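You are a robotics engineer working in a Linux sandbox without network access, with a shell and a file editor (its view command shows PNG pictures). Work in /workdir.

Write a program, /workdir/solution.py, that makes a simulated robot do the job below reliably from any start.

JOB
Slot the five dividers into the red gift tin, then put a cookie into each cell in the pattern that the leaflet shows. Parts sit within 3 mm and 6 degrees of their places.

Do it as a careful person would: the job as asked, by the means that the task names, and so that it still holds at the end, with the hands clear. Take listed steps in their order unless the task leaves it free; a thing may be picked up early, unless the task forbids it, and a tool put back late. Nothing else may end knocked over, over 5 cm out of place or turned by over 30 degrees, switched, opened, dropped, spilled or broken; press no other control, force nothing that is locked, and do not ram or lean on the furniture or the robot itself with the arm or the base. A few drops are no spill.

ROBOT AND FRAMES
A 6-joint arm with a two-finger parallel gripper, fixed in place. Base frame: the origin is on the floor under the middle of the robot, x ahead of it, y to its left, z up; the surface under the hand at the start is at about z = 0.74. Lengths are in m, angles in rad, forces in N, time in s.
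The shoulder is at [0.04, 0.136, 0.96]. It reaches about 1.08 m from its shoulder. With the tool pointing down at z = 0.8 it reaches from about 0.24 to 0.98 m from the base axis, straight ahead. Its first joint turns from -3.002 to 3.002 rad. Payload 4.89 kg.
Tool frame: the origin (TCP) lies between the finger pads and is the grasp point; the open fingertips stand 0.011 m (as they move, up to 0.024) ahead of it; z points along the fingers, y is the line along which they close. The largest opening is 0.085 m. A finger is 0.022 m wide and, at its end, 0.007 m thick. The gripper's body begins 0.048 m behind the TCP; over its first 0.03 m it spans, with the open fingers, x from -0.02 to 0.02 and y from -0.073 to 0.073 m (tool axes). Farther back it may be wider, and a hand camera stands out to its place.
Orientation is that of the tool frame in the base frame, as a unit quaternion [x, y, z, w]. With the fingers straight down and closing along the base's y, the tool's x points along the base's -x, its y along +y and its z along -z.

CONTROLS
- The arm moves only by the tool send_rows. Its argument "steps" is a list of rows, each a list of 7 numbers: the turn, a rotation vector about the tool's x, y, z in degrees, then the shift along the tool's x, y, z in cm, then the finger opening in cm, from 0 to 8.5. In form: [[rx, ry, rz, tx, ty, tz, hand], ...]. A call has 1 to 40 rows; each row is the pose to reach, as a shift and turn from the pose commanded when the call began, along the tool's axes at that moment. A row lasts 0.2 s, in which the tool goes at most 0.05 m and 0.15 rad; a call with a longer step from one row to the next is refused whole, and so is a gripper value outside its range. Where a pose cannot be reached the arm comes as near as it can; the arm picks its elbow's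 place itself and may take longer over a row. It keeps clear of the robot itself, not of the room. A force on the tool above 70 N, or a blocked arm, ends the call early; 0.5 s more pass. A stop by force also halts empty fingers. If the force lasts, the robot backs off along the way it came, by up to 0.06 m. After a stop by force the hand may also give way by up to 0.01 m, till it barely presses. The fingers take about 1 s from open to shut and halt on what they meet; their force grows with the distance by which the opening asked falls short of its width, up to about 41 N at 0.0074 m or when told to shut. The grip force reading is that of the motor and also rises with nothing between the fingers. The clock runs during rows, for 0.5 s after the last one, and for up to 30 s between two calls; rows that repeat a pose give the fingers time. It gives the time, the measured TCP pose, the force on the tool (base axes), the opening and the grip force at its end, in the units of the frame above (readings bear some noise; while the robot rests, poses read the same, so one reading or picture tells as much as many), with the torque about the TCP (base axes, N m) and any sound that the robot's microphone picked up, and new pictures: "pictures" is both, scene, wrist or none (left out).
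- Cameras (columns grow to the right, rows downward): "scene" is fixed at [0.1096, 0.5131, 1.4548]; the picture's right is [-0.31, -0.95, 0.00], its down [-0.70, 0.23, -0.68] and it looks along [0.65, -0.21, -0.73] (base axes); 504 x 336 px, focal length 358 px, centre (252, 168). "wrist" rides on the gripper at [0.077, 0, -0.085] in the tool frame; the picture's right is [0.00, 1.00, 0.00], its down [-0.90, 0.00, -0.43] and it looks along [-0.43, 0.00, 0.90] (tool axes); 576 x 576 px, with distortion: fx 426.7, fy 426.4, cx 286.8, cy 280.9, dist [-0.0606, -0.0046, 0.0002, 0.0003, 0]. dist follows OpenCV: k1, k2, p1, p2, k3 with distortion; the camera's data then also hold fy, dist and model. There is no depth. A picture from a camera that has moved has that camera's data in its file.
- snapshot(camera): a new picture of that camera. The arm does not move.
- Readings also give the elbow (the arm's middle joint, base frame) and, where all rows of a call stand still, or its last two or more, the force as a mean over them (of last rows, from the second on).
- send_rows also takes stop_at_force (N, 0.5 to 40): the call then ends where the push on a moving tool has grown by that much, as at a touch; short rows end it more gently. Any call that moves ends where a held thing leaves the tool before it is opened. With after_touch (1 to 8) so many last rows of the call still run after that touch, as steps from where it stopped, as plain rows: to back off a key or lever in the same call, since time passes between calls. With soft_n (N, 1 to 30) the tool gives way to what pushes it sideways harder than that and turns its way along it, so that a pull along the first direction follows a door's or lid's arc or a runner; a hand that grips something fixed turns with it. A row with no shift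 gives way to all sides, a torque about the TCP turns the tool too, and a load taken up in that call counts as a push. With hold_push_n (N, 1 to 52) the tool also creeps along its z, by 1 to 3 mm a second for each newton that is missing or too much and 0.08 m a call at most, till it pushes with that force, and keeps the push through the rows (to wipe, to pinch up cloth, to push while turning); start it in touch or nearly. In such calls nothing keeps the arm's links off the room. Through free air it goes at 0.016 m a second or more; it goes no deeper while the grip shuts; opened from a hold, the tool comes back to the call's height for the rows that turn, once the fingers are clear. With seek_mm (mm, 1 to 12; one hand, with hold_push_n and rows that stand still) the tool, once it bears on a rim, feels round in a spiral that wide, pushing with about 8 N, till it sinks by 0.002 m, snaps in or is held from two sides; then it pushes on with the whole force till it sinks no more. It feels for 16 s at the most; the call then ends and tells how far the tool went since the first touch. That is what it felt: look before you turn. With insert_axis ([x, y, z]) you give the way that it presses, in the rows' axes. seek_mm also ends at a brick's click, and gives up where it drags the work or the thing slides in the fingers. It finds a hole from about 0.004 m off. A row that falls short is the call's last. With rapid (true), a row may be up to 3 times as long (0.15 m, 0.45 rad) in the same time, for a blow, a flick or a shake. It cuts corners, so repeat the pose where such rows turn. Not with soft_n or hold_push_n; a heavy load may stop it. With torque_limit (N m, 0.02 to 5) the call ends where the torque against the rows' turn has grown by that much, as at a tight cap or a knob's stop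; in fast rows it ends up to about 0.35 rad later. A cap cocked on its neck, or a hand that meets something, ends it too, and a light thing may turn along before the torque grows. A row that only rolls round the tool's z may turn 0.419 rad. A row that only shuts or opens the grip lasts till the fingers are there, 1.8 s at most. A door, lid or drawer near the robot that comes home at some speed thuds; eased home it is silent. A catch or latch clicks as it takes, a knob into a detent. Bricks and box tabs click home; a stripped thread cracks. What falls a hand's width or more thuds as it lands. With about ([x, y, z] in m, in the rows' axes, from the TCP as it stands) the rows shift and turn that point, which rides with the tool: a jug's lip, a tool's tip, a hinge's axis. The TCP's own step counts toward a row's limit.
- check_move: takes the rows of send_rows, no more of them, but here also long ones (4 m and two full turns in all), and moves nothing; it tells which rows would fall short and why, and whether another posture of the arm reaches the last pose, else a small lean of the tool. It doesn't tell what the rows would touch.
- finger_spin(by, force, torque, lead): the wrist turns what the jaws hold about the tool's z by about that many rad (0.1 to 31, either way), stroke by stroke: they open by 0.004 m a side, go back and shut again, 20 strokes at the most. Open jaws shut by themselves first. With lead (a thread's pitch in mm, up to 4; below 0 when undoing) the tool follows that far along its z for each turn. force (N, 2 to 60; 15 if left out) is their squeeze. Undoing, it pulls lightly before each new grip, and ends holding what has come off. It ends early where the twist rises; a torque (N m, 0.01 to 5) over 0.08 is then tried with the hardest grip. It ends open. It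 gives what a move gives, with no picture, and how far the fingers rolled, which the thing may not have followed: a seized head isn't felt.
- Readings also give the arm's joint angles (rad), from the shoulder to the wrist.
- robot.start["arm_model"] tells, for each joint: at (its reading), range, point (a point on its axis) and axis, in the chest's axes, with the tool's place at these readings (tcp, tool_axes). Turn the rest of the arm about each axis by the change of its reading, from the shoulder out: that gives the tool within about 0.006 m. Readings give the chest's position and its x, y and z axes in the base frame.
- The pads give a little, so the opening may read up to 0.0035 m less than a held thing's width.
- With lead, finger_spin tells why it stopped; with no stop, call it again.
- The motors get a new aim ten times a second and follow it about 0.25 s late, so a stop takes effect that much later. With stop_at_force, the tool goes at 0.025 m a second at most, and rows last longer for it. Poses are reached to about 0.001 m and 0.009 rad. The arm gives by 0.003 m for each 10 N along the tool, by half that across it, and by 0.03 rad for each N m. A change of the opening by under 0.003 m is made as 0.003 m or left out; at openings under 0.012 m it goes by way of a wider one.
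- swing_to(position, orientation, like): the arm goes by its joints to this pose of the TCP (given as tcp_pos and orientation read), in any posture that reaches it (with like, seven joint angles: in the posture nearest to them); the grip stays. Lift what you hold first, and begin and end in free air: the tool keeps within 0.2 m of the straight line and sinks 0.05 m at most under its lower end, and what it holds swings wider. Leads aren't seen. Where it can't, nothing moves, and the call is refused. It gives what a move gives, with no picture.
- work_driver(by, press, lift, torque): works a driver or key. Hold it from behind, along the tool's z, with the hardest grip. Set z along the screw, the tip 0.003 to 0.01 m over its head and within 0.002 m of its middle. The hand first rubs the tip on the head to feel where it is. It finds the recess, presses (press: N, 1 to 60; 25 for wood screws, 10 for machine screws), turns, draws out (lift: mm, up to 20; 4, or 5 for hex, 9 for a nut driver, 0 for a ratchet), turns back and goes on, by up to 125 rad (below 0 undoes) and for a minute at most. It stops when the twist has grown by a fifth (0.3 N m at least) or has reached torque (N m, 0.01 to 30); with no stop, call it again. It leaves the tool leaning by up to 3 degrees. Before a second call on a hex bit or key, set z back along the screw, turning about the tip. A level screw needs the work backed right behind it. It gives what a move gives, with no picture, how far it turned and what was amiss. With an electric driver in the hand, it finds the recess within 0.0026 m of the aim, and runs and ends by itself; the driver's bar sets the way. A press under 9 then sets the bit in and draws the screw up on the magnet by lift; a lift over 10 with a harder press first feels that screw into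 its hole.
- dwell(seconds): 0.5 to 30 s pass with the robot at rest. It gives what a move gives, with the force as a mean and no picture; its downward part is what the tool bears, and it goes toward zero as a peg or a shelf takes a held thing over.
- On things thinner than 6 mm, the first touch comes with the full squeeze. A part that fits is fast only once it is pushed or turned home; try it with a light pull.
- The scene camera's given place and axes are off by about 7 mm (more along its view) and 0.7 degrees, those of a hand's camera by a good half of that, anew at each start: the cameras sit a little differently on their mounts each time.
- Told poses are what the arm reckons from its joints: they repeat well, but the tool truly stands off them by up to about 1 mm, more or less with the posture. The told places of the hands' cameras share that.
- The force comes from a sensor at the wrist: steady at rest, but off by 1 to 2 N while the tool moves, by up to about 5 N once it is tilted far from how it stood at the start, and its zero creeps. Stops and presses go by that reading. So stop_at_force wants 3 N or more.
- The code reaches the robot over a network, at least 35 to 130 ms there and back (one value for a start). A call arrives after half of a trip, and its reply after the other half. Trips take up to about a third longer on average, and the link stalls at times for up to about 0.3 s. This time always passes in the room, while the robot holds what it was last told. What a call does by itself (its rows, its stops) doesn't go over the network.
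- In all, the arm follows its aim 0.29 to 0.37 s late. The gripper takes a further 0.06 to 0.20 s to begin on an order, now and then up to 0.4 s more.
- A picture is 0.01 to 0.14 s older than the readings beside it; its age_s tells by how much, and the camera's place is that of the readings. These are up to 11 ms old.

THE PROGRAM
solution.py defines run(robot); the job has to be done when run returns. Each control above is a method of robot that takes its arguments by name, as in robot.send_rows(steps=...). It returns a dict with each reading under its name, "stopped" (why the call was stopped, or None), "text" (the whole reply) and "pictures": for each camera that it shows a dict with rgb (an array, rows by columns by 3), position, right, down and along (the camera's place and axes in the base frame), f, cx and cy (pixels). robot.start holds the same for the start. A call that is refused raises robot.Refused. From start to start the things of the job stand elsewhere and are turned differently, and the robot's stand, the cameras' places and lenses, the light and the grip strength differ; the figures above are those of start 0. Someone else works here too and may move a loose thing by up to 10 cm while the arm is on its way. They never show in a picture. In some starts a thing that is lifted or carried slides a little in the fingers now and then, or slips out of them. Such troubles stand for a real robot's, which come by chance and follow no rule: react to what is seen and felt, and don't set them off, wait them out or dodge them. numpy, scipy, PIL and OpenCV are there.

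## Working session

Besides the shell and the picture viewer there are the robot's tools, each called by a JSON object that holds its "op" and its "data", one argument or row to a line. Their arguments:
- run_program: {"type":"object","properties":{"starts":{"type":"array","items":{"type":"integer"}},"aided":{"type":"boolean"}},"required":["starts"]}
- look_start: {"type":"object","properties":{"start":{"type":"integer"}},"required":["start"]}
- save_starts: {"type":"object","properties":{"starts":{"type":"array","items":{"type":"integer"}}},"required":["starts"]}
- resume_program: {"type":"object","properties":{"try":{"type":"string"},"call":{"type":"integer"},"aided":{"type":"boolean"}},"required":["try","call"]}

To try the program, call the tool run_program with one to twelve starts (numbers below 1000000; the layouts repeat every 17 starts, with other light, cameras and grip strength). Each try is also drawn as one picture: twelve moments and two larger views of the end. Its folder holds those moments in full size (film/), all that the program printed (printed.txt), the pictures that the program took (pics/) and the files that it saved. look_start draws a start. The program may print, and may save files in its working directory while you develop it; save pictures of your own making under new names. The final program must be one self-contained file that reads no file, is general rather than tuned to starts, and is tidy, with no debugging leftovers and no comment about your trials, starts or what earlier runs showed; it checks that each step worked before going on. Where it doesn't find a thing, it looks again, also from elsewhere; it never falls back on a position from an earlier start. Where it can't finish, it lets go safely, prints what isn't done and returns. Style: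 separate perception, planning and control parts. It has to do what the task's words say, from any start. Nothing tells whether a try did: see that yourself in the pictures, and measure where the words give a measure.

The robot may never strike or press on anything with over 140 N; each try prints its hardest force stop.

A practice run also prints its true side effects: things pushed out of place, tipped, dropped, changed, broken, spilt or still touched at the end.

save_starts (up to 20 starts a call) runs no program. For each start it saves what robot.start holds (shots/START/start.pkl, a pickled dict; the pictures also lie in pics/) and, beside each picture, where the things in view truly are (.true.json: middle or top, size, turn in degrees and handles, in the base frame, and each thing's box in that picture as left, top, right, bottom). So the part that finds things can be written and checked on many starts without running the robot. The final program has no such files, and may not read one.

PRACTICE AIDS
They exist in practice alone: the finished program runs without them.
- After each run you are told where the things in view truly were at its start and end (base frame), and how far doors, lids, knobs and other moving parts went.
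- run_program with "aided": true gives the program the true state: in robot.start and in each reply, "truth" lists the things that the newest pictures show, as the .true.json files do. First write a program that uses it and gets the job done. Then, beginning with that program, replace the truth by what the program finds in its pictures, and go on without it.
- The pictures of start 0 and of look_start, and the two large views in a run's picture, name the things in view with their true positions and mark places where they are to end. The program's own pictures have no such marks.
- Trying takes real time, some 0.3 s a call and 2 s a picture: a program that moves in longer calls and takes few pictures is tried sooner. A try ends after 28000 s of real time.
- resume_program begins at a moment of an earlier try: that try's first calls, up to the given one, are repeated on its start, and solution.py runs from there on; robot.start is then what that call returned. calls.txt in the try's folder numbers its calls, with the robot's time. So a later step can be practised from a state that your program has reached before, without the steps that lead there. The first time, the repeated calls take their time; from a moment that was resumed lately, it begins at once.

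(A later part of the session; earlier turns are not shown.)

{"op": "run_program", "data": {
  "starts": [119,120,121,122,123,124,125,126,127]
}}

```text
start 119: the program ran to its end; ended at 337 s after 174 calls; force stops 0; side effects: none; picture: runs/051_start119/film.png
truly, at the start (base frame, m): gift tin middle [0.661, 0.398, 0.752], turned 50.0 degrees; long divider middle [0.899, 0.145, 0.761], turned 45.0 degrees; short divider middle [0.803, 0.241, 0.761], turned 45.0 degrees; short divider middle [0.827, 0.217, 0.761], turned 45.0 degrees; short divider middle [0.851, 0.193, 0.761], turned 45.0 degrees; short divider middle [0.875, 0.169, 0.761], turned 45.0 degrees; pineapple tart middle [0.498, 0.551, 0.755], turned -113.0 degrees; pineapple tart middle [0.54, 0.509, 0.755], turned -144.0 degrees; pandan cookie middle [0.576, 0.625, 0.752], turned 53.0 degrees; pandan cookie middle [0.62, 0.582, 0.752], turned 8.0 degrees; chocolate cashew cookie middle [0.422, 0.477, 0.754], turned 106.0 degrees; chocolate cashew cookie middle [0.464, 0.434, 0.754], turned -161.0 degrees; strawberry cookie middle [0.537, 0.588, 0.752], turned 78.0 degrees; strawberry cookie middle [0.581, 0.546, 0.752], turned -127.0 degrees; snow cookie middle [0.461, 0.516, 0.754], turned 123.0 degrees; snow cookie middle [0.501, 0.469, 0.754], turned -9.0 degrees
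truly, at the end (base frame, m): gift tin middle [0.662, 0.398, 0.752], turned 51.0 degrees; long divider middle [0.662, 0.398, 0.759], turned 51.0 degrees; short divider middle [0.619, 0.347, 0.759], turned -39.0 degrees; short divider middle [0.647, 0.381, 0.759], turned -39.0 degrees; short divider middle [0.675, 0.415, 0.759], turned -40.0 degrees; short divider middle [0.704, 0.449, 0.759], turned -39.0 degrees; pineapple tart middle [0.699, 0.48, 0.755], turned -105.0 degrees; pineapple tart middle [0.623, 0.316, 0.755], turned -167.0 degrees; pandan cookie middle [0.651, 0.35, 0.752], turned 55.0 degrees; pandan cookie middle [0.673, 0.447, 0.752], turned 16.0 degrees; chocolate cashew cookie middle [0.678, 0.384, 0.754], turned 110.0 degrees; chocolate cashew cookie middle [0.644, 0.412, 0.754], turned -160.0 degrees; strawberry cookie middle [0.617, 0.379, 0.752], turned 78.0 degrees; strawberry cookie middle [0.707, 0.419, 0.752], turned -124.0 degrees; snow cookie middle [0.735, 0.452, 0.754], turned 130.0 degrees; snow cookie middle [0.588, 0.344, 0.754], turned -6.0 degrees
The dividers and the cookies are in place.

start 120: the program ran to its end; ended at 371 s after 176 calls; force stops 0; side effects: none; picture: runs/051_start120/film.png
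truly, at the start (base frame, m): gift tin middle [0.762, 0.327, 0.752], turned 129.0 degrees; long divider middle [0.969, 0.145, 0.761], turned 45.0 degrees; short divider middle [0.873, 0.241, 0.761], turned 45.0 degrees; short divider middle [0.897, 0.217, 0.761], turned 45.0 degrees; short divider middle [0.921, 0.193, 0.761], turned 45.0 degrees; short divider middle [0.945, 0.169, 0.761], turned 45.0 degrees; pineapple tart middle [0.636, 0.602, 0.755], turned -132.0 degrees; pineapple tart middle [0.662, 0.549, 0.755], turned -162.0 degrees; pandan cookie middle [0.733, 0.648, 0.752], turned 34.0 degrees; pandan cookie middle [0.761, 0.593, 0.752], turned -11.0 degrees; chocolate cashew cookie middle [0.54, 0.556, 0.754], turned 87.0 degrees; chocolate cashew cookie middle [0.567, 0.501, 0.754], turned -179.0 degrees; strawberry cookie middle [0.685, 0.624, 0.752], turned 60.0 degrees; strawberry cookie middle [0.713, 0.571, 0.752], turned -146.0 degrees; snow cookie middle [0.589, 0.58, 0.754], turned 105.0 degrees; snow cookie middle [0.613, 0.523, 0.754], turned -27.0 degrees
truly, at the end (base frame, m): gift tin middle [0.762, 0.327, 0.752], turned 129.0 degrees; long divider middle [0.762, 0.327, 0.759], turned -51.0 degrees; short divider middle [0.804, 0.275, 0.759], turned 39.0 degrees; short divider middle [0.776, 0.31, 0.759], turned 39.0 degrees; short divider middle [0.749, 0.344, 0.759], turned 39.0 degrees; short divider middle [0.72, 0.378, 0.759], turned 39.0 degrees; pineapple tart middle [0.835, 0.272, 0.755], turned -141.0 degrees; pineapple tart middle [0.689, 0.38, 0.755], turned -152.0 degrees; pandan cookie middle [0.807, 0.307, 0.752], turned 30.0 degrees; pandan cookie middle [0.717, 0.346, 0.752], turned 0.0 degrees; chocolate cashew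 cookie middle [0.779, 0.343, 0.754], turned 81.0 degrees; chocolate cashew cookie middle [0.745, 0.313, 0.754], turned -173.0 degrees; strawberry cookie middle [0.752, 0.375, 0.752], turned 54.0 degrees; strawberry cookie middle [0.773, 0.279, 0.752], turned -140.0 degrees; snow cookie middle [0.8, 0.245, 0.754], turned 100.0 degrees; snow cookie middle [0.725, 0.41, 0.754], turned -19.0 degrees
The dividers and the cookies are in place.

start 121: the program ran to its end; ended at 370 s after 180 calls; force stops 0; side effects: none; picture: runs/051_start121/film.png
truly, at the start (base frame, m): gift tin middle [0.734, 0.407, 0.752], turned -130.0 degrees; long divider middle [1.005, 0.18, 0.761], turned 45.0 degrees; short divider middle [0.909, 0.276, 0.761], turned 45.0 degrees; short divider middle [0.933, 0.252, 0.761], turned 45.0 degrees; short divider middle [0.957, 0.228, 0.761], turned 45.0 degrees; short divider middle [0.981, 0.204, 0.761], turned 45.0 degrees; pineapple tart middle [0.587, 0.575, 0.755], turned -115.0 degrees; pineapple tart middle [0.627, 0.532, 0.755], turned -146.0 degrees; pandan cookie middle [0.667, 0.647, 0.752], turned 51.0 degrees; pandan cookie middle [0.709, 0.602, 0.752], turned 6.0 degrees; chocolate cashew cookie middle [0.508, 0.504, 0.754], turned 104.0 degrees; chocolate cashew cookie middle [0.549, 0.459, 0.754], turned -163.0 degrees; strawberry cookie middle [0.627, 0.61, 0.752], turned 76.0 degrees; strawberry cookie middle [0.67, 0.567, 0.752], turned -129.0 degrees; snow cookie middle [0.549, 0.541, 0.754], turned 121.0 degrees; snow cookie middle [0.587, 0.493, 0.754], turned -11.0 degrees
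truly, at the end (base frame, m): gift tin middle [0.735, 0.407, 0.752], turned -130.0 degrees; long divider middle [0.735, 0.407, 0.759], turned 50.0 degrees; short divider middle [0.692, 0.356, 0.759], turned 140.0 degrees; short divider middle [0.72, 0.39, 0.759], turned 140.0 degrees; short divider middle [0.749, 0.424, 0.759], turned 140.0 degrees; short divider middle [0.777, 0.457, 0.759], turned 140.0 degrees; pineapple tart middle [0.695, 0.325, 0.755], turned -160.0 degrees; pineapple tart middle [0.774, 0.489, 0.755], turned -139.0 degrees; pandan cookie middle [0.723, 0.359, 0.752], turned 48.0 degrees; pandan cookie middle [0.746, 0.454, 0.752], turned 13.0 degrees; chocolate cashew cookie middle [0.717, 0.421, 0.754], turned 112.0 degrees; chocolate cashew cookie middle [0.752, 0.392, 0.754], turned -164.0 degrees; strawberry cookie middle [0.689, 0.388, 0.752], turned 76.0 degrees; strawberry cookie middle [0.78, 0.426, 0.752], turned -128.0 degrees; snow cookie middle [0.809, 0.46, 0.754], turned 126.0 degrees; snow cookie middle [0.661, 0.354, 0.754], turned -13.0 degrees
The dividers and the cookies are in place.

start 122: the program ran to its end; ended at 357 s after 168 calls; force stops 0; side effects: none; picture: runs/051_start122/film.png
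truly, at the start (base frame, m): gift tin middle [0.742, 0.383, 0.752], turned -120.0 degrees; long divider middle [1.005, 0.18, 0.761], turned 45.0 degrees; short divider middle [0.909, 0.276, 0.761], turned 45.0 degrees; short divider middle [0.933, 0.252, 0.761], turned 45.0 degrees; short divider middle [0.957, 0.228, 0.761], turned 45.0 degrees; short divider middle [0.981, 0.204, 0.761], turned 45.0 degrees; pineapple tart middle [0.584, 0.554, 0.755], turned -117.0 degrees; pineapple tart middle [0.624, 0.51, 0.755], turned -147.0 degrees; pandan cookie middle [0.666, 0.624, 0.752], turned 49.0 degrees; pandan cookie middle [0.707, 0.578, 0.752], turned 4.0 degrees; chocolate cashew cookie middle [0.503, 0.485, 0.754], turned 102.0 degrees; chocolate cashew cookie middle [0.544, 0.439, 0.754], turned -164.0 degrees; strawberry cookie middle [0.626, 0.588, 0.752], turned 75.0 degrees; strawberry cookie middle [0.667, 0.544, 0.752], turned -131.0 degrees; snow cookie middle [0.545, 0.521, 0.754], turned 120.0 degrees; snow cookie middle [0.582, 0.472, 0.754], turned -12.0 degrees
truly, at the end (base frame, m): gift tin middle [0.743, 0.383, 0.752], turned -120.0 degrees; long divider middle [0.743, 0.384, 0.759], turned 61.0 degrees; short divider middle [0.71, 0.326, 0.759], turned 150.0 degrees; short divider middle [0.732, 0.365, 0.759], turned 150.0 degrees; short divider middle [0.754, 0.403, 0.759], turned 151.0 degrees; short divider middle [0.775, 0.441, 0.759], turned 151.0 degrees; pineapple tart middle [0.718, 0.296, 0.755], turned -151.0 degrees; pineapple tart middle [0.767, 0.472, 0.755], turned -151.0 degrees; pandan cookie middle [0.74, 0.335, 0.752], turned 51.0 degrees; pandan cookie middle [0.745, 0.432, 0.752], turned 0.0 degrees; chocolate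 cashew cookie middle [0.762, 0.372, 0.754], turned 102.0 degrees; chocolate cashew cookie middle [0.722, 0.395, 0.754], turned -163.0 degrees; strawberry cookie middle [0.702, 0.357, 0.752], turned 75.0 degrees; strawberry cookie middle [0.784, 0.411, 0.752], turned -128.0 degrees; snow cookie middle [0.805, 0.449, 0.754], turned 121.0 degrees; snow cookie middle [0.68, 0.318, 0.754], turned -40.0 degrees
The dividers and the cookies are in place.

start 123: the program ran to its end; ended at 361 s after 181 calls; force stops 0; side effects: none; picture: runs/051_start123/film.png
truly, at the start (base frame, m): gift tin middle [0.625, 0.413, 0.752], turned 13.0 degrees; long divider middle [0.828, 0.216, 0.761], turned 45.0 degrees; short divider middle [0.732, 0.312, 0.761], turned 45.0 degrees; short divider middle [0.756, 0.288, 0.761], turned 45.0 degrees; short divider middle [0.78, 0.264, 0.761], turned 45.0 degrees; short divider middle [0.804, 0.24, 0.761], turned 45.0 degrees; pineapple tart middle [0.45, 0.622, 0.755], turned -112.0 degrees; pineapple tart middle [0.493, 0.581, 0.755], turned -143.0 degrees; pandan cookie middle [0.526, 0.698, 0.752], turned 54.0 degrees; pandan cookie middle [0.571, 0.655, 0.752], turned 9.0 degrees; chocolate cashew cookie middle [0.375, 0.547, 0.754], turned 107.0 degrees; chocolate cashew cookie middle [0.419, 0.504, 0.754], turned -159.0 degrees; strawberry cookie middle [0.489, 0.66, 0.752], turned 79.0 degrees; strawberry cookie middle [0.533, 0.619, 0.752], turned -126.0 degrees; snow cookie middle [0.414, 0.586, 0.754], turned 124.0 degrees; snow cookie middle [0.455, 0.54, 0.754], turned -8.0 degrees
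truly, at the end (base frame, m): gift tin middle [0.626, 0.413, 0.752], turned 13.0 degrees; long divider middle [0.626, 0.413, 0.759], turned 13.0 degrees; short divider middle [0.562, 0.398, 0.759], turned 103.0 degrees; short divider middle [0.604, 0.409, 0.759], turned 103.0 degrees; short divider middle [0.648, 0.417, 0.759], turned 103.0 degrees; short divider middle [0.691, 0.427, 0.759], turned 103.0 degrees; pineapple tart middle [0.706, 0.454, 0.755], turned -115.0 degrees; pineapple tart middle [0.544, 0.372, 0.755], turned -143.0 degrees; pandan cookie middle [0.664, 0.445, 0.752], turned 49.0 degrees; pandan cookie middle [0.588, 0.382, 0.752], turned 9.0 degrees; chocolate cashew cookie middle [0.621, 0.436, 0.754], turned 101.0 degrees; chocolate cashew cookie middle [0.631, 0.392, 0.754], turned -166.0 degrees; strawberry cookie middle [0.674, 0.401, 0.752], turned 74.0 degrees; strawberry cookie middle [0.577, 0.425, 0.752], turned -130.0 degrees; snow cookie middle [0.716, 0.411, 0.754], turned 123.0 degrees; snow cookie middle [0.535, 0.416, 0.754], turned 7.0 degrees
The dividers and the cookies are in place.

start 124: the program ran to its end; ended at 425 s after 204 calls; force stops 0; side effects: none; picture: runs/051_start124/film.png
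truly, at the start (base frame, m): gift tin middle [0.613, 0.362, 0.752], turned 30.0 degrees; long divider middle [0.863, 0.181, 0.761], turned 45.0 degrees; short divider middle [0.767, 0.277, 0.761], turned 45.0 degrees; short divider middle [0.791, 0.253, 0.761], turned 45.0 degrees; short divider middle [0.815, 0.229, 0.761], turned 45.0 degrees; short divider middle [0.839, 0.205, 0.761], turned 45.0 degrees; pineapple tart middle [0.501, 0.587, 0.755], turned -129.0 degrees; pineapple tart middle [0.53, 0.535, 0.755], turned -160.0 degrees; pandan cookie middle [0.596, 0.637, 0.752], turned 37.0 degrees; pandan cookie middle [0.626, 0.583, 0.752], turned -8.0 degrees; chocolate cashew cookie middle [0.407, 0.537, 0.754], turned 90.0 degrees; chocolate cashew cookie middle [0.437, 0.483, 0.754], turned -176.0 degrees; strawberry cookie middle [0.549, 0.611, 0.752], turned 62.0 degrees; strawberry cookie middle [0.579, 0.559, 0.752], turned -143.0 degrees; snow cookie middle [0.456, 0.563, 0.754], turned 107.0 degrees; snow cookie middle [0.481, 0.507, 0.754], turned -25.0 degrees
truly, at the end (base frame, m): gift tin middle [0.615, 0.363, 0.752], turned 29.0 degrees; long divider middle [0.615, 0.363, 0.759], turned 29.0 degrees; short divider middle [0.557, 0.331, 0.759], turned 119.0 degrees; short divider middle [0.595, 0.352, 0.759], turned 119.0 degrees; short divider middle [0.633, 0.374, 0.759], turned 119.0 degrees; short divider middle [0.673, 0.394, 0.759], turned 119.0 degrees; pineapple tart middle [0.681, 0.425, 0.755], turned -128.0 degrees; pineapple tart middle [0.548, 0.3, 0.755], turned -156.0 degrees; pandan cookie middle [0.642, 0.404, 0.752], turned 32.0 degrees; pandan cookie middle [0.587, 0.322, 0.752], turned -6.0 degrees; chocolate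 cashew cookie middle [0.604, 0.382, 0.754], turned 90.0 degrees; chocolate cashew cookie middle [0.625, 0.344, 0.754], turned -178.0 degrees; strawberry cookie middle [0.664, 0.364, 0.752], turned 55.0 degrees; strawberry cookie middle [0.564, 0.361, 0.752], turned -148.0 degrees; snow cookie middle [0.702, 0.386, 0.754], turned 107.0 degrees; snow cookie middle [0.526, 0.34, 0.754], turned -29.0 degrees
Setback: the chocolate cashew cookie has left the fingers
Setback: the fingers missed the chocolate cashew cookie
The dividers and the cookies are in place.

start 125: the program ran to its end; ended at 362 s after 180 calls; force stops 0; side effects: none; picture: runs/051_start125/film.png
truly, at the start (base frame, m): gift tin middle [0.703, 0.478, 0.752], turned -137.0 degrees; long divider middle [0.899, 0.216, 0.761], turned 45.0 degrees; short divider middle [0.802, 0.312, 0.761], turned 45.0 degrees; short divider middle [0.826, 0.288, 0.761], turned 45.0 degrees; short divider middle [0.851, 0.264, 0.761], turned 45.0 degrees; short divider middle [0.875, 0.24, 0.761], turned 45.0 degrees; pineapple tart middle [0.494, 0.627, 0.755], turned -105.0 degrees; pineapple tart middle [0.542, 0.591, 0.755], turned -136.0 degrees; pandan cookie middle [0.56, 0.712, 0.752], turned 61.0 degrees; pandan cookie middle [0.61, 0.675, 0.752], turned 16.0 degrees; chocolate cashew cookie middle [0.429, 0.543, 0.754], turned 114.0 degrees; chocolate cashew cookie middle [0.478, 0.506, 0.754], turned -152.0 degrees; strawberry cookie middle [0.528, 0.669, 0.752], turned 87.0 degrees; strawberry cookie middle [0.577, 0.634, 0.752], turned -119.0 degrees; snow cookie middle [0.463, 0.586, 0.754], turned 132.0 degrees; snow cookie middle [0.509, 0.546, 0.754], turned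 0.0 degrees
truly, at the end (base frame, m): gift tin middle [0.704, 0.478, 0.752], turned -137.0 degrees; long divider middle [0.704, 0.478, 0.759], turned 43.0 degrees; short divider middle [0.655, 0.434, 0.759], turned -48.0 degrees; short divider middle [0.688, 0.463, 0.759], turned -47.0 degrees; short divider middle [0.72, 0.493, 0.759], turned -47.0 degrees; short divider middle [0.752, 0.523, 0.759], turned -47.0 degrees; pineapple tart middle [0.655, 0.402, 0.755], turned -106.0 degrees; pineapple tart middle [0.754, 0.554, 0.755], turned -136.0 degrees; pandan cookie middle [0.687, 0.432, 0.752], turned 58.0 degrees; pandan cookie middle [0.722, 0.524, 0.752], turned 9.0 degrees; chocolate cashew cookie middle [0.689, 0.494, 0.754], turned 110.0 degrees; chocolate cashew cookie middle [0.719, 0.461, 0.754], turned -155.0 degrees; strawberry cookie middle [0.657, 0.465, 0.752], turned 83.0 degrees; strawberry cookie middle [0.752, 0.491, 0.752], turned -120.0 degrees; snow cookie middle [0.783, 0.522, 0.754], turned 134.0 degrees; snow cookie middle [0.624, 0.435, 0.754], turned -3.0 degrees
The dividers and the cookies are in place.

start 126: the program ran to its end; ended at 351 s after 174 calls; force stops 0; side effects: none; picture: runs/051_start126/film.png
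truly, at the start (base frame, m): gift tin middle [0.76, 0.369, 0.752], turned 147.0 degrees; long divider middle [1.005, 0.181, 0.761], turned 45.0 degrees; short divider middle [0.909, 0.277, 0.761], turned 45.0 degrees; short divider middle [0.933, 0.253, 0.761], turned 45.0 degrees; short divider middle [0.957, 0.229, 0.761], turned 45.0 degrees; short divider middle [0.981, 0.205, 0.761], turned 45.0 degrees; pineapple tart middle [0.58, 0.568, 0.755], turned -103.0 degrees; pineapple tart middle [0.628, 0.534, 0.755], turned -133.0 degrees; pandan cookie middle [0.642, 0.655, 0.752], turned 63.0 degrees; pandan cookie middle [0.693, 0.621, 0.752], turned 18.0 degrees; chocolate cashew cookie middle [0.518, 0.481, 0.754], turned 116.0 degrees; chocolate cashew cookie middle [0.568, 0.447, 0.754], turned -150.0 degrees; strawberry cookie middle [0.611, 0.611, 0.752], turned 89.0 degrees; strawberry cookie middle [0.662, 0.578, 0.752], turned -117.0 degrees; snow cookie middle [0.55, 0.526, 0.754], turned 134.0 degrees; snow cookie middle [0.598, 0.487, 0.754], turned 2.0 degrees
truly, at the end (base frame, m): gift tin middle [0.759, 0.369, 0.752], turned 147.0 degrees; long divider middle [0.759, 0.37, 0.759], turned -33.0 degrees; short divider middle [0.816, 0.334, 0.759], turned 58.0 degrees; short divider middle [0.778, 0.358, 0.759], turned 57.0 degrees; short divider middle [0.741, 0.382, 0.759], turned 57.0 degrees; short divider middle [0.704, 0.405, 0.759], turned 57.0 degrees; pineapple tart middle [0.673, 0.397, 0.755], turned -104.0 degrees; pineapple tart middle [0.845, 0.341, 0.755], turned -135.0 degrees; pandan cookie middle [0.709, 0.375, 0.752], turned 56.0 degrees; pandan cookie middle [0.808, 0.363, 0.752], turned 17.0 degrees; chocolate cashew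 cookie middle [0.748, 0.35, 0.754], turned 119.0 degrees; chocolate cashew cookie middle [0.772, 0.388, 0.754], turned -153.0 degrees; strawberry cookie middle [0.734, 0.412, 0.752], turned 90.0 degrees; strawberry cookie middle [0.784, 0.327, 0.752], turned -124.0 degrees; snow cookie middle [0.697, 0.436, 0.754], turned 131.0 degrees; snow cookie middle [0.821, 0.303, 0.754], turned -45.0 degrees
The dividers and the cookies are in place.

start 127: the program ran to its end; ended at 400 s after 192 calls; force stops 0; side effects: none; picture: runs/051_start127/film.png
truly, at the start (base frame, m): gift tin middle [0.868, 0.425, 0.752], turned -44.0 degrees; long divider middle [0.899, 0.216, 0.761], turned 45.0 degrees; short divider middle [0.803, 0.312, 0.761], turned 45.0 degrees; short divider middle [0.827, 0.288, 0.761], turned 45.0 degrees; short divider middle [0.851, 0.264, 0.761], turned 45.0 degrees; short divider middle [0.875, 0.24, 0.761], turned 45.0 degrees; pineapple tart middle [0.522, 0.546, 0.755], turned -92.0 degrees; pineapple tart middle [0.577, 0.522, 0.755], turned -123.0 degrees; pandan cookie middle [0.567, 0.643, 0.752], turned 74.0 degrees; pandan cookie middle [0.624, 0.619, 0.752], turned 29.0 degrees; chocolate cashew cookie middle [0.478, 0.449, 0.754], turned 127.0 degrees; chocolate cashew cookie middle [0.533, 0.424, 0.754], turned -139.0 degrees; strawberry cookie middle [0.545, 0.594, 0.752], turned 99.0 degrees; strawberry cookie middle [0.601, 0.571, 0.752], turned -106.0 degrees; snow cookie middle [0.501, 0.499, 0.754], turned 144.0 degrees; snow cookie middle [0.555, 0.47, 0.754], turned 13.0 degrees
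truly, at the end (base frame, m): gift tin middle [0.869, 0.426, 0.752], turned -44.0 degrees; long divider middle [0.869, 0.426, 0.759], turned -44.0 degrees; short divider middle [0.916, 0.38, 0.759], turned 46.0 degrees; short divider middle [0.884, 0.41, 0.759], turned 46.0 degrees; short divider middle [0.853, 0.441, 0.759], turned 46.0 degrees; short divider middle [0.822, 0.471, 0.759], turned 46.0 degrees; pineapple tart middle [0.789, 0.47, 0.755], turned -91.0 degrees; pineapple tart middle [0.948, 0.38, 0.755], turned -122.0 degrees; pandan cookie middle [0.82, 0.44, 0.752], turned 79.0 degrees; pandan cookie middle [0.916, 0.412, 0.752], turned 24.0 degrees; chocolate cashew cookie middle [0.853, 0.409, 0.754], turned 141.0 degrees; chocolate cashew cookie middle [0.884, 0.442, 0.754], turned -42.0 degrees; strawberry cookie middle [0.885, 0.379, 0.752], turned 105.0 degrees; strawberry cookie middle [0.853, 0.472, 0.752], turned -102.0 degrees; snow cookie middle [0.82, 0.502, 0.754], turned 143.0 degrees; snow cookie middle [0.917, 0.349, 0.754], turned 19.0 degrees
Setback: the chocolate cashew cookie has left the fingers
The dividers and the cookies are in place.
```

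```bash
cd /workdir && cat > dev/final.txt <<'E'
119 662 398 51 662 398 51 619 347 -39 647 381 -39 675 415 -40 704 449 -39 699 480 623 316 651 350 673 447 678 384 644 412 617 379 707 419 735 452 588 344
120 762 327 129 762 327 -51 804 275 39 776 310 39 749 344 39 720 378 39 835 272 689 380 807 307 717 346 779 343 745 313 752 375 773 279 800 245 725 410
121 735 407 -130 735 407 50 692 356 140 720 390 140 749 424 140 777 457 140 695 325 774 489 723 359 746 454 717 421 752 392 689 388 780 426 809 460 661 354
122 743 383 -120 743 384 61 710 326 150 732 365 150 754 403 151 775 441 151 718 296 767 472 740 335 745 432 762 372 722 395 702 357 784 411 805 449 680 318
123 626 413 13 626 413 13 562 398 103 604 409 103 648 417 103 691 427 103 706 454 544 372 664 445 588 382 621 436 631 392 674 401 577 425 716 411 535 416
124 615 363 29 615 363 29 557 331 119 595 352 119 633 374 119 673 394 119 681 425 548 300 642 404 587 322 604 382 625 344 664 364 564 361 702 386 526 340
125 704 478 -137 704 478 43 655 434 -48 688 463 -47 720 493 -47 752 523 -47 655 402 754 554 687 432 722 524 689 494 719 461 657 465 752 491 783 522 624 435
126 759 369 147 759 370 -33 816 334 58 778 358 57 741 382 57 704 405 57 673 397 845 341 709 375 808 363 748 350 772 388 734 412 784 327 697 436 821 303
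127 869 426 -44 869 426 -44 916 380 46 884 410 46 853 441 46 822 471 46 789 470 948 380 820 440 916 412 853 409 884 442 885 379 853 472 820 502 917 349
E
python3 dev/judge.py < dev/final.txt
```

```text
119 layout 0 div 1.5 mm 1 deg PAT OK ck max 1.4 (yaw+-0.5: 1.7 1.9) [1.2 1.1 0.6 1.  1.1 1.1 0.8 1.4 0.9 0.4]
120 layout 1 div 0.9 mm 0 deg PAT OK ck max 1.9 (yaw+-0.5: 2.1 1.9) [0.5 0.8 0.4 1.1 1.3 0.7 0.1 1.9 0.4 1.1]
121 layout 2 div 0.9 mm 0 deg PAT OK ck max 1.1 (yaw+-0.5: 1.2 1.3) [0.3 0.5 0.6 0.9 0.6 0.4 1.1 0.9 0.6 0.3]
122 layout 3 div 1.3 mm 1 deg PAT OK ck max 1.8 (yaw+-0.5: 2.5 1.8) [1.7 1.2 0.4 1.4 0.6 1.7 0.7 1.8 1.  0.4]
123 layout 4 div 1.1 mm 0 deg PAT OK ck max 1.4 (yaw+-0.5: 1.2 2.1) [1.  1.1 1.2 0.3 0.9 1.4 0.7 0.8 0.1 0.8]
124 layout 5 div 1.3 mm 0 deg PAT OK ck max 1.7 (yaw+-0.5: 1.8 1.7) [1.2 1.7 0.6 0.6 0.3 1.2 0.4 1.  0.8 0.8]
125 layout 6 div 1.2 mm 1 deg PAT OK ck max 1.2 (yaw+-0.5: 1.5 1.8) [0.7 0.8 0.7 0.4 0.4 1.  1.2 0.5 0.8 0.7]
126 layout 7 div 1.9 mm 1 deg PAT OK ck max 1.2 (yaw+-0.5: 1.9 1.5) [0.8 0.8 1.2 1.2 1.1 1.1 0.8 0.8 0.4 0.5]
127 layout 8 div 1.1 mm 0 deg PAT OK ck max 1.8 (yaw+-0.5: 2.5 1.7) [1.8 0.7 0.6 0.5 1.  1.5 1.8 1.  0.3 0.4]
```

{"op": "run_program", "data": {
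  "starts": [128,129,130,131,132,133,134,135]
}}

```text
start 128: the program ran to its end; ended at 367 s after 177 calls; force stops 0; side effects: none; picture: runs/052_start128/film.png
truly, at the start (base frame, m): gift tin middle [0.746, 0.272, 0.752], turned 46.0 degrees; long divider middle [0.934, 0.11, 0.761], turned 45.0 degrees; short divider middle [0.838, 0.206, 0.761], turned 45.0 degrees; short divider middle [0.862, 0.182, 0.761], turned 45.0 degrees; short divider middle [0.886, 0.158, 0.761], turned 45.0 degrees; short divider middle [0.91, 0.134, 0.761], turned 45.0 degrees; pineapple tart middle [0.56, 0.43, 0.755], turned -106.0 degrees; pineapple tart middle [0.606, 0.393, 0.755], turned -137.0 degrees; pandan cookie middle [0.627, 0.513, 0.752], turned 60.0 degrees; pandan cookie middle [0.676, 0.475, 0.752], turned 15.0 degrees; chocolate cashew cookie middle [0.492, 0.347, 0.754], turned 113.0 degrees; chocolate cashew cookie middle [0.54, 0.309, 0.754], turned -154.0 degrees; strawberry cookie middle [0.594, 0.471, 0.752], turned 85.0 degrees; strawberry cookie middle [0.643, 0.435, 0.752], turned -120.0 degrees; snow cookie middle [0.527, 0.39, 0.754], turned 130.0 degrees; snow cookie middle [0.573, 0.348, 0.754], turned -2.0 degrees
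truly, at the end (base frame, m): gift tin middle [0.747, 0.272, 0.752], turned 46.0 degrees; long divider middle [0.747, 0.273, 0.759], turned 46.0 degrees; short divider middle [0.701, 0.225, 0.759], turned -44.0 degrees; short divider middle [0.731, 0.256, 0.759], turned -44.0 degrees; short divider middle [0.762, 0.288, 0.759], turned -44.0 degrees; short divider middle [0.793, 0.32, 0.759], turned -44.0 degrees; pineapple tart middle [0.702, 0.192, 0.755], turned -101.0 degrees; pineapple tart middle [0.791, 0.351, 0.755], turned -131.0 degrees; pandan cookie middle [0.732, 0.225, 0.752], turned 61.0 degrees; pandan cookie middle [0.76, 0.32, 0.752], turned 17.0 degrees; chocolate cashew cookie middle [0.731, 0.288, 0.754], turned 112.0 degrees; chocolate cashew cookie middle [0.764, 0.256, 0.754], turned -154.0 degrees; strawberry cookie middle [0.7, 0.257, 0.752], turned 76.0 degrees; strawberry cookie middle [0.794, 0.289, 0.752], turned -120.0 degrees; snow cookie middle [0.67, 0.225, 0.754], turned 135.0 degrees; snow cookie middle [0.824, 0.321, 0.754], turned -1.0 degrees
Setback: the pineapple tart is no longer where it was seen
The dividers and the cookies are in place.

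start 129: the program ran to its end; ended at 344 s after 168 calls; force stops 0; side effects: none; picture: runs/052_start129/film.png
truly, at the start (base frame, m): gift tin middle [0.785, 0.433, 0.752], turned -68.0 degrees; long divider middle [0.934, 0.181, 0.761], turned 45.0 degrees; short divider middle [0.838, 0.277, 0.761], turned 45.0 degrees; short divider middle [0.862, 0.253, 0.761], turned 45.0 degrees; short divider middle [0.886, 0.229, 0.761], turned 45.0 degrees; short divider middle [0.91, 0.205, 0.761], turned 45.0 degrees; pineapple tart middle [0.547, 0.588, 0.755], turned -123.0 degrees; pineapple tart middle [0.581, 0.54, 0.755], turned -154.0 degrees; pandan cookie middle [0.635, 0.648, 0.752], turned 43.0 degrees; pandan cookie middle [0.672, 0.598, 0.752], turned -2.0 degrees; chocolate cashew cookie middle [0.459, 0.529, 0.754], turned 96.0 degrees; chocolate cashew cookie middle [0.494, 0.479, 0.754], turned -170.0 degrees; strawberry cookie middle [0.592, 0.618, 0.752], turned 68.0 degrees; strawberry cookie middle [0.628, 0.569, 0.752], turned -137.0 degrees; snow cookie middle [0.504, 0.56, 0.754], turned 113.0 degrees; snow cookie middle [0.536, 0.507, 0.754], turned -18.0 degrees
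truly, at the end (base frame, m): gift tin middle [0.785, 0.433, 0.752], turned -68.0 degrees; long divider middle [0.785, 0.434, 0.759], turned 112.0 degrees; short divider middle [0.81, 0.372, 0.759], turned 22.0 degrees; short divider middle [0.793, 0.413, 0.759], turned 22.0 degrees; short divider middle [0.776, 0.454, 0.759], turned 22.0 degrees; short divider middle [0.76, 0.495, 0.759], turned 22.0 degrees; pineapple tart middle [0.839, 0.359, 0.755], turned -127.0 degrees; pineapple tart middle [0.731, 0.507, 0.755], turned -158.0 degrees; pandan cookie middle [0.823, 0.4, 0.752], turned 34.0 degrees; pandan cookie middle [0.748, 0.466, 0.752], turned -26.0 degrees; chocolate cashew cookie middle [0.806, 0.442, 0.754], turned 86.0 degrees; chocolate cashew cookie middle [0.764, 0.425, 0.754], turned 172.0 degrees; strawberry cookie middle [0.789, 0.483, 0.752], turned 59.0 degrees; strawberry cookie middle [0.782, 0.385, 0.752], turned -145.0 degrees; snow cookie middle [0.772, 0.523, 0.754], turned 108.0 degrees; snow cookie middle [0.798, 0.344, 0.754], turned -28.0 degrees
The dividers and the cookies are in place.

start 130: the program ran to its end; ended at 393 s after 184 calls; force stops 0; side effects: none; picture: runs/052_start130/film.png
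truly, at the start (base frame, m): gift tin middle [0.683, 0.58, 0.752], turned 36.0 degrees; long divider middle [0.899, 0.286, 0.761], turned 45.0 degrees; short divider middle [0.803, 0.383, 0.761], turned 45.0 degrees; short divider middle [0.827, 0.359, 0.761], turned 45.0 degrees; short divider middle [0.851, 0.334, 0.761], turned 45.0 degrees; short divider middle [0.875, 0.31, 0.761], turned 45.0 degrees; pineapple tart middle [0.541, 0.728, 0.755], turned -122.0 degrees; pineapple tart middle [0.576, 0.68, 0.755], turned -153.0 degrees; pandan cookie middle [0.629, 0.789, 0.752], turned 44.0 degrees; pandan cookie middle [0.666, 0.74, 0.752], turned -1.0 degrees; chocolate cashew cookie middle [0.454, 0.667, 0.754], turned 97.0 degrees; chocolate cashew cookie middle [0.49, 0.618, 0.754], turned -169.0 degrees; strawberry cookie middle [0.586, 0.758, 0.752], turned 69.0 degrees; strawberry cookie middle [0.622, 0.71, 0.752], turned -136.0 degrees; snow cookie middle [0.499, 0.699, 0.754], turned 114.0 degrees; snow cookie middle [0.531, 0.646, 0.754], turned -18.0 degrees
truly, at the end (base frame, m): gift tin middle [0.672, 0.571, 0.752], turned 36.0 degrees; long divider middle [0.672, 0.571, 0.759], turned 36.0 degrees; short divider middle [0.619, 0.532, 0.759], turned 126.0 degrees; short divider middle [0.654, 0.558, 0.759], turned 126.0 degrees; short divider middle [0.69, 0.584, 0.759], turned 126.0 degrees; short divider middle [0.725, 0.61, 0.759], turned 126.0 degrees; pineapple tart middle [0.73, 0.641, 0.755], turned -132.0 degrees; pineapple tart middle [0.613, 0.501, 0.755], turned -163.0 degrees; pandan cookie middle [0.693, 0.615, 0.752], turned 37.0 degrees; pandan cookie middle [0.649, 0.526, 0.752], turned -10.0 degrees; chocolate cashew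 cookie middle [0.658, 0.589, 0.754], turned 90.0 degrees; chocolate cashew cookie middle [0.685, 0.553, 0.754], turned -174.0 degrees; strawberry cookie middle [0.72, 0.579, 0.752], turned 66.0 degrees; strawberry cookie middle [0.623, 0.564, 0.752], turned -142.0 degrees; snow cookie middle [0.756, 0.605, 0.754], turned 104.0 degrees; snow cookie middle [0.587, 0.537, 0.754], turned -23.0 degrees
The dividers and the cookies are in place.

start 131: the program ran to its end; ended at 351 s after 183 calls; force stops 0; side effects: none; picture: runs/052_start131/film.png
truly, at the start (base frame, m): gift tin middle [0.65, 0.448, 0.752], turned 155.0 degrees; long divider middle [0.863, 0.251, 0.761], turned 45.0 degrees; short divider middle [0.767, 0.347, 0.761], turned 45.0 degrees; short divider middle [0.791, 0.323, 0.761], turned 45.0 degrees; short divider middle [0.815, 0.299, 0.761], turned 45.0 degrees; short divider middle [0.839, 0.275, 0.761], turned 45.0 degrees; pineapple tart middle [0.453, 0.64, 0.755], turned -123.0 degrees; pineapple tart middle [0.487, 0.591, 0.755], turned -154.0 degrees; pandan cookie middle [0.542, 0.7, 0.752], turned 43.0 degrees; pandan cookie middle [0.578, 0.649, 0.752], turned -2.0 degrees; chocolate cashew cookie middle [0.365, 0.58, 0.754], turned 96.0 degrees; chocolate cashew cookie middle [0.4, 0.531, 0.754], turned -170.0 degrees; strawberry cookie middle [0.498, 0.669, 0.752], turned 68.0 degrees; strawberry cookie middle [0.534, 0.621, 0.752], turned -137.0 degrees; snow cookie middle [0.41, 0.611, 0.754], turned 113.0 degrees; snow cookie middle [0.442, 0.558, 0.754], turned -19.0 degrees
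truly, at the end (base frame, m): gift tin middle [0.651, 0.448, 0.752], turned 155.0 degrees; long divider middle [0.651, 0.448, 0.759], turned -25.0 degrees; short divider middle [0.711, 0.421, 0.759], turned 65.0 degrees; short divider middle [0.671, 0.439, 0.759], turned 66.0 degrees; short divider middle [0.631, 0.457, 0.759], turned 65.0 degrees; short divider middle [0.591, 0.476, 0.759], turned 65.0 degrees; pineapple tart middle [0.739, 0.431, 0.755], turned -112.0 degrees; pineapple tart middle [0.562, 0.464, 0.755], turned -144.0 degrees; pandan cookie middle [0.7, 0.45, 0.752], turned 47.0 degrees; pandan cookie middle [0.601, 0.445, 0.752], turned 9.0 degrees; chocolate cashew cookie middle [0.659, 0.468, 0.754], turned 98.0 degrees; chocolate cashew cookie middle [0.641, 0.427, 0.754], turned -167.0 degrees; strawberry cookie middle [0.682, 0.41, 0.752], turned 71.0 degrees; strawberry cookie middle [0.62, 0.487, 0.752], turned -133.0 degrees; snow cookie middle [0.721, 0.39, 0.754], turned 100.0 degrees; snow cookie middle [0.58, 0.505, 0.754], turned -15.0 degrees
Setback: the snow cookie is no longer where it was seen
The dividers and the cookies are in place.

start 132: the program ran to its end; ended at 412 s after 193 calls; force stops 0; side effects: none; picture: runs/052_start132/film.png
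truly, at the start (base frame, m): gift tin middle [0.696, 0.332, 0.752], turned 179.0 degrees; long divider middle [0.934, 0.181, 0.761], turned 45.0 degrees; short divider middle [0.838, 0.277, 0.761], turned 45.0 degrees; short divider middle [0.862, 0.253, 0.761], turned 45.0 degrees; short divider middle [0.886, 0.229, 0.761], turned 45.0 degrees; short divider middle [0.91, 0.205, 0.761], turned 45.0 degrees; pineapple tart middle [0.53, 0.543, 0.755], turned -105.0 degrees; pineapple tart middle [0.578, 0.507, 0.755], turned -135.0 degrees; pandan cookie middle [0.595, 0.628, 0.752], turned 61.0 degrees; pandan cookie middle [0.646, 0.591, 0.752], turned 16.0 degrees; chocolate cashew cookie middle [0.465, 0.458, 0.754], turned 114.0 degrees; chocolate cashew cookie middle [0.514, 0.422, 0.754], turned -152.0 degrees; strawberry cookie middle [0.563, 0.585, 0.752], turned 87.0 degrees; strawberry cookie middle [0.613, 0.55, 0.752], turned -119.0 degrees; snow cookie middle [0.499, 0.502, 0.754], turned 132.0 degrees; snow cookie middle [0.545, 0.462, 0.754], turned 0.0 degrees
truly, at the end (base frame, m): gift tin middle [0.696, 0.332, 0.752], turned 179.0 degrees; long divider middle [0.696, 0.332, 0.759], turned -1.0 degrees; short divider middle [0.762, 0.331, 0.759], turned 89.0 degrees; short divider middle [0.719, 0.332, 0.759], turned 89.0 degrees; short divider middle [0.674, 0.332, 0.759], turned 89.0 degrees; short divider middle [0.63, 0.333, 0.759], turned 89.0 degrees; pineapple tart middle [0.608, 0.312, 0.755], turned -106.0 degrees; pineapple tart middle [0.785, 0.354, 0.755], turned -137.0 degrees; pandan cookie middle [0.651, 0.311, 0.752], turned 56.0 degrees; pandan cookie middle [0.741, 0.354, 0.752], turned 16.0 degrees; chocolate cashew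 cookie middle [0.696, 0.31, 0.754], turned 121.0 degrees; chocolate cashew cookie middle [0.696, 0.355, 0.754], turned -146.0 degrees; strawberry cookie middle [0.652, 0.356, 0.752], turned 92.0 degrees; strawberry cookie middle [0.74, 0.309, 0.752], turned -134.0 degrees; snow cookie middle [0.608, 0.357, 0.754], turned 129.0 degrees; snow cookie middle [0.784, 0.309, 0.754], turned -16.0 degrees
Setback: the short divider 3 stuck 17 mm short of its seat
The dividers and the cookies are in place.

start 133: the program ran to its end; ended at 364 s after 180 calls; force stops 0; side effects: none; picture: runs/052_start133/film.png
truly, at the start (base frame, m): gift tin middle [0.759, 0.518, 0.752], turned 77.0 degrees; long divider middle [0.934, 0.251, 0.761], turned 45.0 degrees; short divider middle [0.838, 0.348, 0.761], turned 45.0 degrees; short divider middle [0.862, 0.323, 0.761], turned 45.0 degrees; short divider middle [0.886, 0.299, 0.761], turned 45.0 degrees; short divider middle [0.91, 0.275, 0.761], turned 45.0 degrees; pineapple tart middle [0.544, 0.652, 0.755], turned -120.0 degrees; pineapple tart middle [0.581, 0.606, 0.755], turned -150.0 degrees; pandan cookie middle [0.629, 0.717, 0.752], turned 46.0 degrees; pandan cookie middle [0.668, 0.669, 0.752], turned 1.0 degrees; chocolate cashew cookie middle [0.46, 0.587, 0.754], turned 99.0 degrees; chocolate cashew cookie middle [0.497, 0.539, 0.754], turned -167.0 degrees; strawberry cookie middle [0.587, 0.684, 0.752], turned 72.0 degrees; strawberry cookie middle [0.626, 0.638, 0.752], turned -134.0 degrees; snow cookie middle [0.503, 0.621, 0.754], turned 117.0 degrees; snow cookie middle [0.538, 0.57, 0.754], turned -15.0 degrees
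truly, at the end (base frame, m): gift tin middle [0.76, 0.519, 0.752], turned 76.0 degrees; long divider middle [0.76, 0.519, 0.759], turned 76.0 degrees; short divider middle [0.744, 0.455, 0.759], turned -14.0 degrees; short divider middle [0.754, 0.498, 0.759], turned -14.0 degrees; short divider middle [0.765, 0.541, 0.759], turned -14.0 degrees; short divider middle [0.775, 0.583, 0.759], turned -14.0 degrees; pineapple tart middle [0.758, 0.609, 0.755], turned -119.0 degrees; pineapple tart middle [0.761, 0.428, 0.755], turned -149.0 degrees; pandan cookie middle [0.748, 0.568, 0.752], turned 45.0 degrees; pandan cookie middle [0.771, 0.471, 0.752], turned 2.0 degrees; chocolate cashew cookie middle [0.782, 0.514, 0.754], turned 107.0 degrees; chocolate cashew cookie middle [0.737, 0.525, 0.754], turned -163.0 degrees; strawberry cookie middle [0.792, 0.556, 0.752], turned 77.0 degrees; strawberry cookie middle [0.727, 0.481, 0.752], turned -135.0 degrees; snow cookie middle [0.802, 0.6, 0.754], turned 116.0 degrees; snow cookie middle [0.717, 0.439, 0.754], turned -34.0 degrees
The dividers and the cookies are in place.

start 134: the program ran to its end; ended at 411 s after 202 calls; force stops 0; side effects: none; picture: runs/052_start134/film.png
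truly, at the start (base frame, m): gift tin middle [0.698, 0.407, 0.752], turned -153.0 degrees; long divider middle [0.899, 0.216, 0.761], turned 45.0 degrees; short divider middle [0.803, 0.312, 0.761], turned 45.0 degrees; short divider middle [0.827, 0.288, 0.761], turned 45.0 degrees; short divider middle [0.851, 0.264, 0.761], turned 45.0 degrees; short divider middle [0.875, 0.24, 0.761], turned 45.0 degrees; pineapple tart middle [0.512, 0.568, 0.755], turned -106.0 degrees; pineapple tart middle [0.559, 0.532, 0.755], turned -137.0 degrees; pandan cookie middle [0.58, 0.651, 0.752], turned 59.0 degrees; pandan cookie middle [0.629, 0.613, 0.752], turned 15.0 degrees; chocolate cashew cookie middle [0.445, 0.486, 0.754], turned 113.0 degrees; chocolate cashew cookie middle [0.493, 0.448, 0.754], turned -154.0 degrees; strawberry cookie middle [0.547, 0.609, 0.752], turned 85.0 degrees; strawberry cookie middle [0.595, 0.573, 0.752], turned -120.0 degrees; snow cookie middle [0.48, 0.529, 0.754], turned 130.0 degrees; snow cookie middle [0.525, 0.487, 0.754], turned -2.0 degrees
truly, at the end (base frame, m): gift tin middle [0.699, 0.407, 0.752], turned -153.0 degrees; long divider middle [0.698, 0.407, 0.759], turned 27.0 degrees; short divider middle [0.64, 0.377, 0.759], turned 117.0 degrees; short divider middle [0.679, 0.398, 0.759], turned 117.0 degrees; short divider middle [0.718, 0.417, 0.759], turned 117.0 degrees; short divider middle [0.758, 0.437, 0.759], turned 117.0 degrees; pineapple tart middle [0.63, 0.348, 0.755], turned -110.0 degrees; pineapple tart middle [0.767, 0.467, 0.755], turned -146.0 degrees; pandan cookie middle [0.669, 0.368, 0.752], turned 57.0 degrees; pandan cookie middle [0.727, 0.447, 0.752], turned 11.0 degrees; chocolate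 cashew cookie middle [0.709, 0.388, 0.754], turned 112.0 degrees; chocolate cashew cookie middle [0.688, 0.427, 0.754], turned -153.0 degrees; strawberry cookie middle [0.649, 0.408, 0.752], turned 85.0 degrees; strawberry cookie middle [0.748, 0.408, 0.752], turned -124.0 degrees; snow cookie middle [0.61, 0.387, 0.754], turned 156.0 degrees; snow cookie middle [0.787, 0.427, 0.754], turned -2.0 degrees
Setback: stopped in row 5: the held thing left the tool; the commanded pose is now the measured one
Setback: the pineapple tart is no longer where it was seen
The dividers and the cookies are in place.

start 135: the program ran to its end; ended at 376 s after 180 calls; force stops 0; side effects: none; picture: runs/052_start135/film.png
truly, at the start (base frame, m): gift tin middle [0.878, 0.43, 0.752], turned 137.0 degrees; long divider middle [1.005, 0.11, 0.761], turned 45.0 degrees; short divider middle [0.909, 0.206, 0.761], turned 45.0 degrees; short divider middle [0.933, 0.182, 0.761], turned 45.0 degrees; short divider middle [0.957, 0.158, 0.761], turned 45.0 degrees; short divider middle [0.981, 0.134, 0.761], turned 45.0 degrees; pineapple tart middle [0.606, 0.49, 0.755], turned -111.0 degrees; pineapple tart middle [0.649, 0.449, 0.755], turned -142.0 degrees; pandan cookie middle [0.68, 0.567, 0.752], turned 55.0 degrees; pandan cookie middle [0.726, 0.525, 0.752], turned 10.0 degrees; chocolate cashew cookie middle [0.532, 0.413, 0.754], turned 108.0 degrees; chocolate cashew cookie middle [0.576, 0.372, 0.754], turned -158.0 degrees; strawberry cookie middle [0.643, 0.528, 0.752], turned 80.0 degrees; strawberry cookie middle [0.689, 0.488, 0.752], turned -125.0 degrees; snow cookie middle [0.57, 0.453, 0.754], turned 125.0 degrees; snow cookie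 middle [0.612, 0.408, 0.754], turned -7.0 degrees
truly, at the end (base frame, m): gift tin middle [0.879, 0.43, 0.752], turned 137.0 degrees; long divider middle [0.879, 0.43, 0.759], turned -43.0 degrees; short divider middle [0.927, 0.384, 0.759], turned 47.0 degrees; short divider middle [0.895, 0.414, 0.759], turned 47.0 degrees; short divider middle [0.863, 0.445, 0.759], turned 47.0 degrees; short divider middle [0.83, 0.475, 0.759], turned 47.0 degrees; pineapple tart middle [0.799, 0.474, 0.755], turned -104.0 degrees; pineapple tart middle [0.959, 0.386, 0.755], turned -133.0 degrees; pandan cookie middle [0.831, 0.443, 0.752], turned 55.0 degrees; pandan cookie middle [0.927, 0.415, 0.752], turned 19.0 degrees; chocolate cashew cookie middle [0.863, 0.413, 0.754], turned 102.0 degrees; chocolate cashew cookie middle [0.895, 0.447, 0.754], turned -162.0 degrees; strawberry cookie middle [0.896, 0.384, 0.752], turned 75.0 degrees; strawberry cookie middle [0.862, 0.477, 0.752], turned -125.0 degrees; snow cookie middle [0.83, 0.506, 0.754], turned 130.0 degrees; snow cookie middle [0.928, 0.353, 0.754], turned -8.0 degrees
The dividers and the cookies are in place.
```

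```bash
cd /workdir && cat >> dev/final.txt <<'E'
128 747 272 46 747 273 46 701 225 -44 731 256 -44 762 288 -44 793 320 -44 702 192 791 351 732 225 760 320 731 288 764 256 700 257 794 289 670 225 824 321
129 785 433 -68 785 434 112 810 372 22 793 413 22 776 454 22 760 495 22 839 359 731 507 823 400 748 466 806 442 764 425 789 483 782 385 772 523 798 344
130 672 571 36 672 571 36 619 532 126 654 558 126 690 584 126 725 610 126 730 641 613 501 693 615 649 526 658 589 685 553 720 579 623 564 756 605 587 537
131 651 448 155 651 448 -25 711 421 65 671 439 66 631 457 65 591 476 65 739 431 562 464 700 450 601 445 659 468 641 427 682 410 620 487 721 390 580 505
132 696 332 179 696 332 -1 762 331 89 719 332 89 674 332 89 630 333 89 608 312 785 354 651 311 741 354 696 310 696 355 652 356 740 309 608 357 784 309
133 760 519 76 760 519 76 744 455 -14 754 498 -14 765 541 -14 775 583 -14 758 609 761 428 748 568 771 471 782 514 737 525 792 556 727 481 802 600 717 439
134 699 407 -153 698 407 27 640 377 117 679 398 117 718 417 117 758 437 117 630 348 767 467 669 368 727 447 709 388 688 427 649 408 748 408 610 387 787 427
135 879 430 137 879 430 -43 927 384 47 895 414 47 863 445 47 830 475 47 799 474 959 386 831 443 927 415 863 413 895 447 896 384 862 477 830 506 928 353
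E
python3 dev/judge.py < dev/final.txt | tail -8; grep -n "stopped\|left" runs/052_start134/calls.txt | head; head -c 1500 runs/052_start134/calls.txt; ls runs/052_start134 runs/052_start134/film
```

```text
128 layout 9 div 1.0 mm 0 deg PAT OK ck max 1.7 (yaw+-0.5: 2.1 1.6) [0.8 1.1 0.5 1.7 1.  1.1 0.6 1.  1.  1.3]
129 layout 10 div 1.0 mm 0 deg PAT OK ck max 1.8 (yaw+-0.5: 2.1 1.5) [0.8 0.9 0.7 1.  0.8 0.8 0.6 0.5 1.8 1.3]
130 layout 11 div 0.4 mm 0 deg PAT OK ck max 1.4 (yaw+-0.5: 1.8 1.6) [0.8 0.8 0.8 1.4 0.2 1.  1.2 0.2 0.8 0.5]
131 layout 12 div 0.9 mm 1 deg PAT OK ck max 1.5 (yaw+-0.5: 1.8 1.6) [0.6 1.1 0.9 1.5 0.9 1.2 0.5 1.5 0.6 0.9]
132 layout 13 div 1.1 mm 0 deg PAT OK ck max 1.3 (yaw+-0.5: 2.0 1.8) [1.  0.4 0.6 0.9 0.9 1.3 0.7 0.7 0.9 1.1]
133 layout 14 div 1.0 mm 0 deg PAT OK ck max 1.8 (yaw+-0.5: 2.5 1.4) [0.  1.  1.4 1.3 1.8 0.6 0.1 0.5 0.5 1.5]
134 layout 15 div 1.1 mm 0 deg PAT OK ck max 1.3 (yaw+-0.5: 1.5 2.0) [0.6 1.1 1.  1.3 1.2 0.3 1.  0.8 1.2 0.4]
135 layout 16 div 1.0 mm 0 deg PAT OK ck max 1.5 (yaw+-0.5: 1.2 1.8) [0.6 0.4 1.  0.8 0.5 0.5 1.5 1.  0.6 0.4]
1 0.1 s snapshot
2 0.2 s snapshot
3 2.0 s snapshot
4 4.9 s send_rows
5 5.5 s snapshot
6 10.4 s send_rows
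7 13.2 s send_rows
8 15.9 s send_rows
9 18.4 s send_rows
10 21.1 s send_rows
11 25.2 s send_rows
12 34.4 s send_rows
13 36.1 s send_rows
14 37.8 s send_rows
15 39.7 s send_rows
16 41.4 s send_rows
17 44.5 s send_rows
18 45.6 s send_rows
19 47.1 s send_rows
20 50.1 s send_rows
21 51.6 s send_rows
22 53.1 s send_rows
23 55.4 s send_rows
24 56.9 s send_rows
25 58.6 s send_rows
26 60.5 s send_rows
27 62.2 s send_rows
28 65.3 s send_rows
29 66.4 s send_rows
30 67.9 s send_rows
31 70.8 s send_rows
32 72.3 s send_rows
33 73.8 s send_rows
34 77.0 s send_rows
35 78.5 s send_rows
36 80.2 s send_rows
37 82.1 s send_rows
38 83.7 s send_rows
39 85.4 s send_rows
40 86.7 s send_rows
41 90.7 s send_rows
42 93.6 s send_rows
43 96.5 s send_rows
44 99.3 s send_rows
45 102.2 s send_rows
46 113.2 s send_rows
47 114.7 s send_rows
48 116.4 s send_rows
49 118.1 s send_rows
50 119.8 s send_rows
51 122.9 s send_rows
52 124.1 s send_rows
53 125.4 s send_rows
54 128.2 s send_rows
55 129.9 s send_rows
56 131.4 s send_rows
57 134.6 s send_rows
58 136.1 s send_rows
59 137.8 s send_rows
60 139.5 s send_rows
61 141.2 s send_rows
62 144.3 s send_rows
63 145.4 s send_rows
64 146.9 s send_rows
65 149.9 s send_rows
66 151.6 s send_rows
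67 153.1 s send_rows
68 156.3 s send_rows
69 157.8 s send_rows
70 159.5 s send_rows
71 161.4 s send_rows
72 163.1 s send_rows
73 166.2 s send_rows
74 167.4 s send_rows
75 168.9runs/052_start134:
calls.txt
film
film.png
pics
printed.txt
solution.py

runs/052_start134/film:
00_0s.png
01_5s.png
02_34s.png
03_57s.png
04_80s.png
05_102s.png
06_144s.png
07_182s.png
08_227s.png
09_282s.png
10_348s.png
11_411s.png
```

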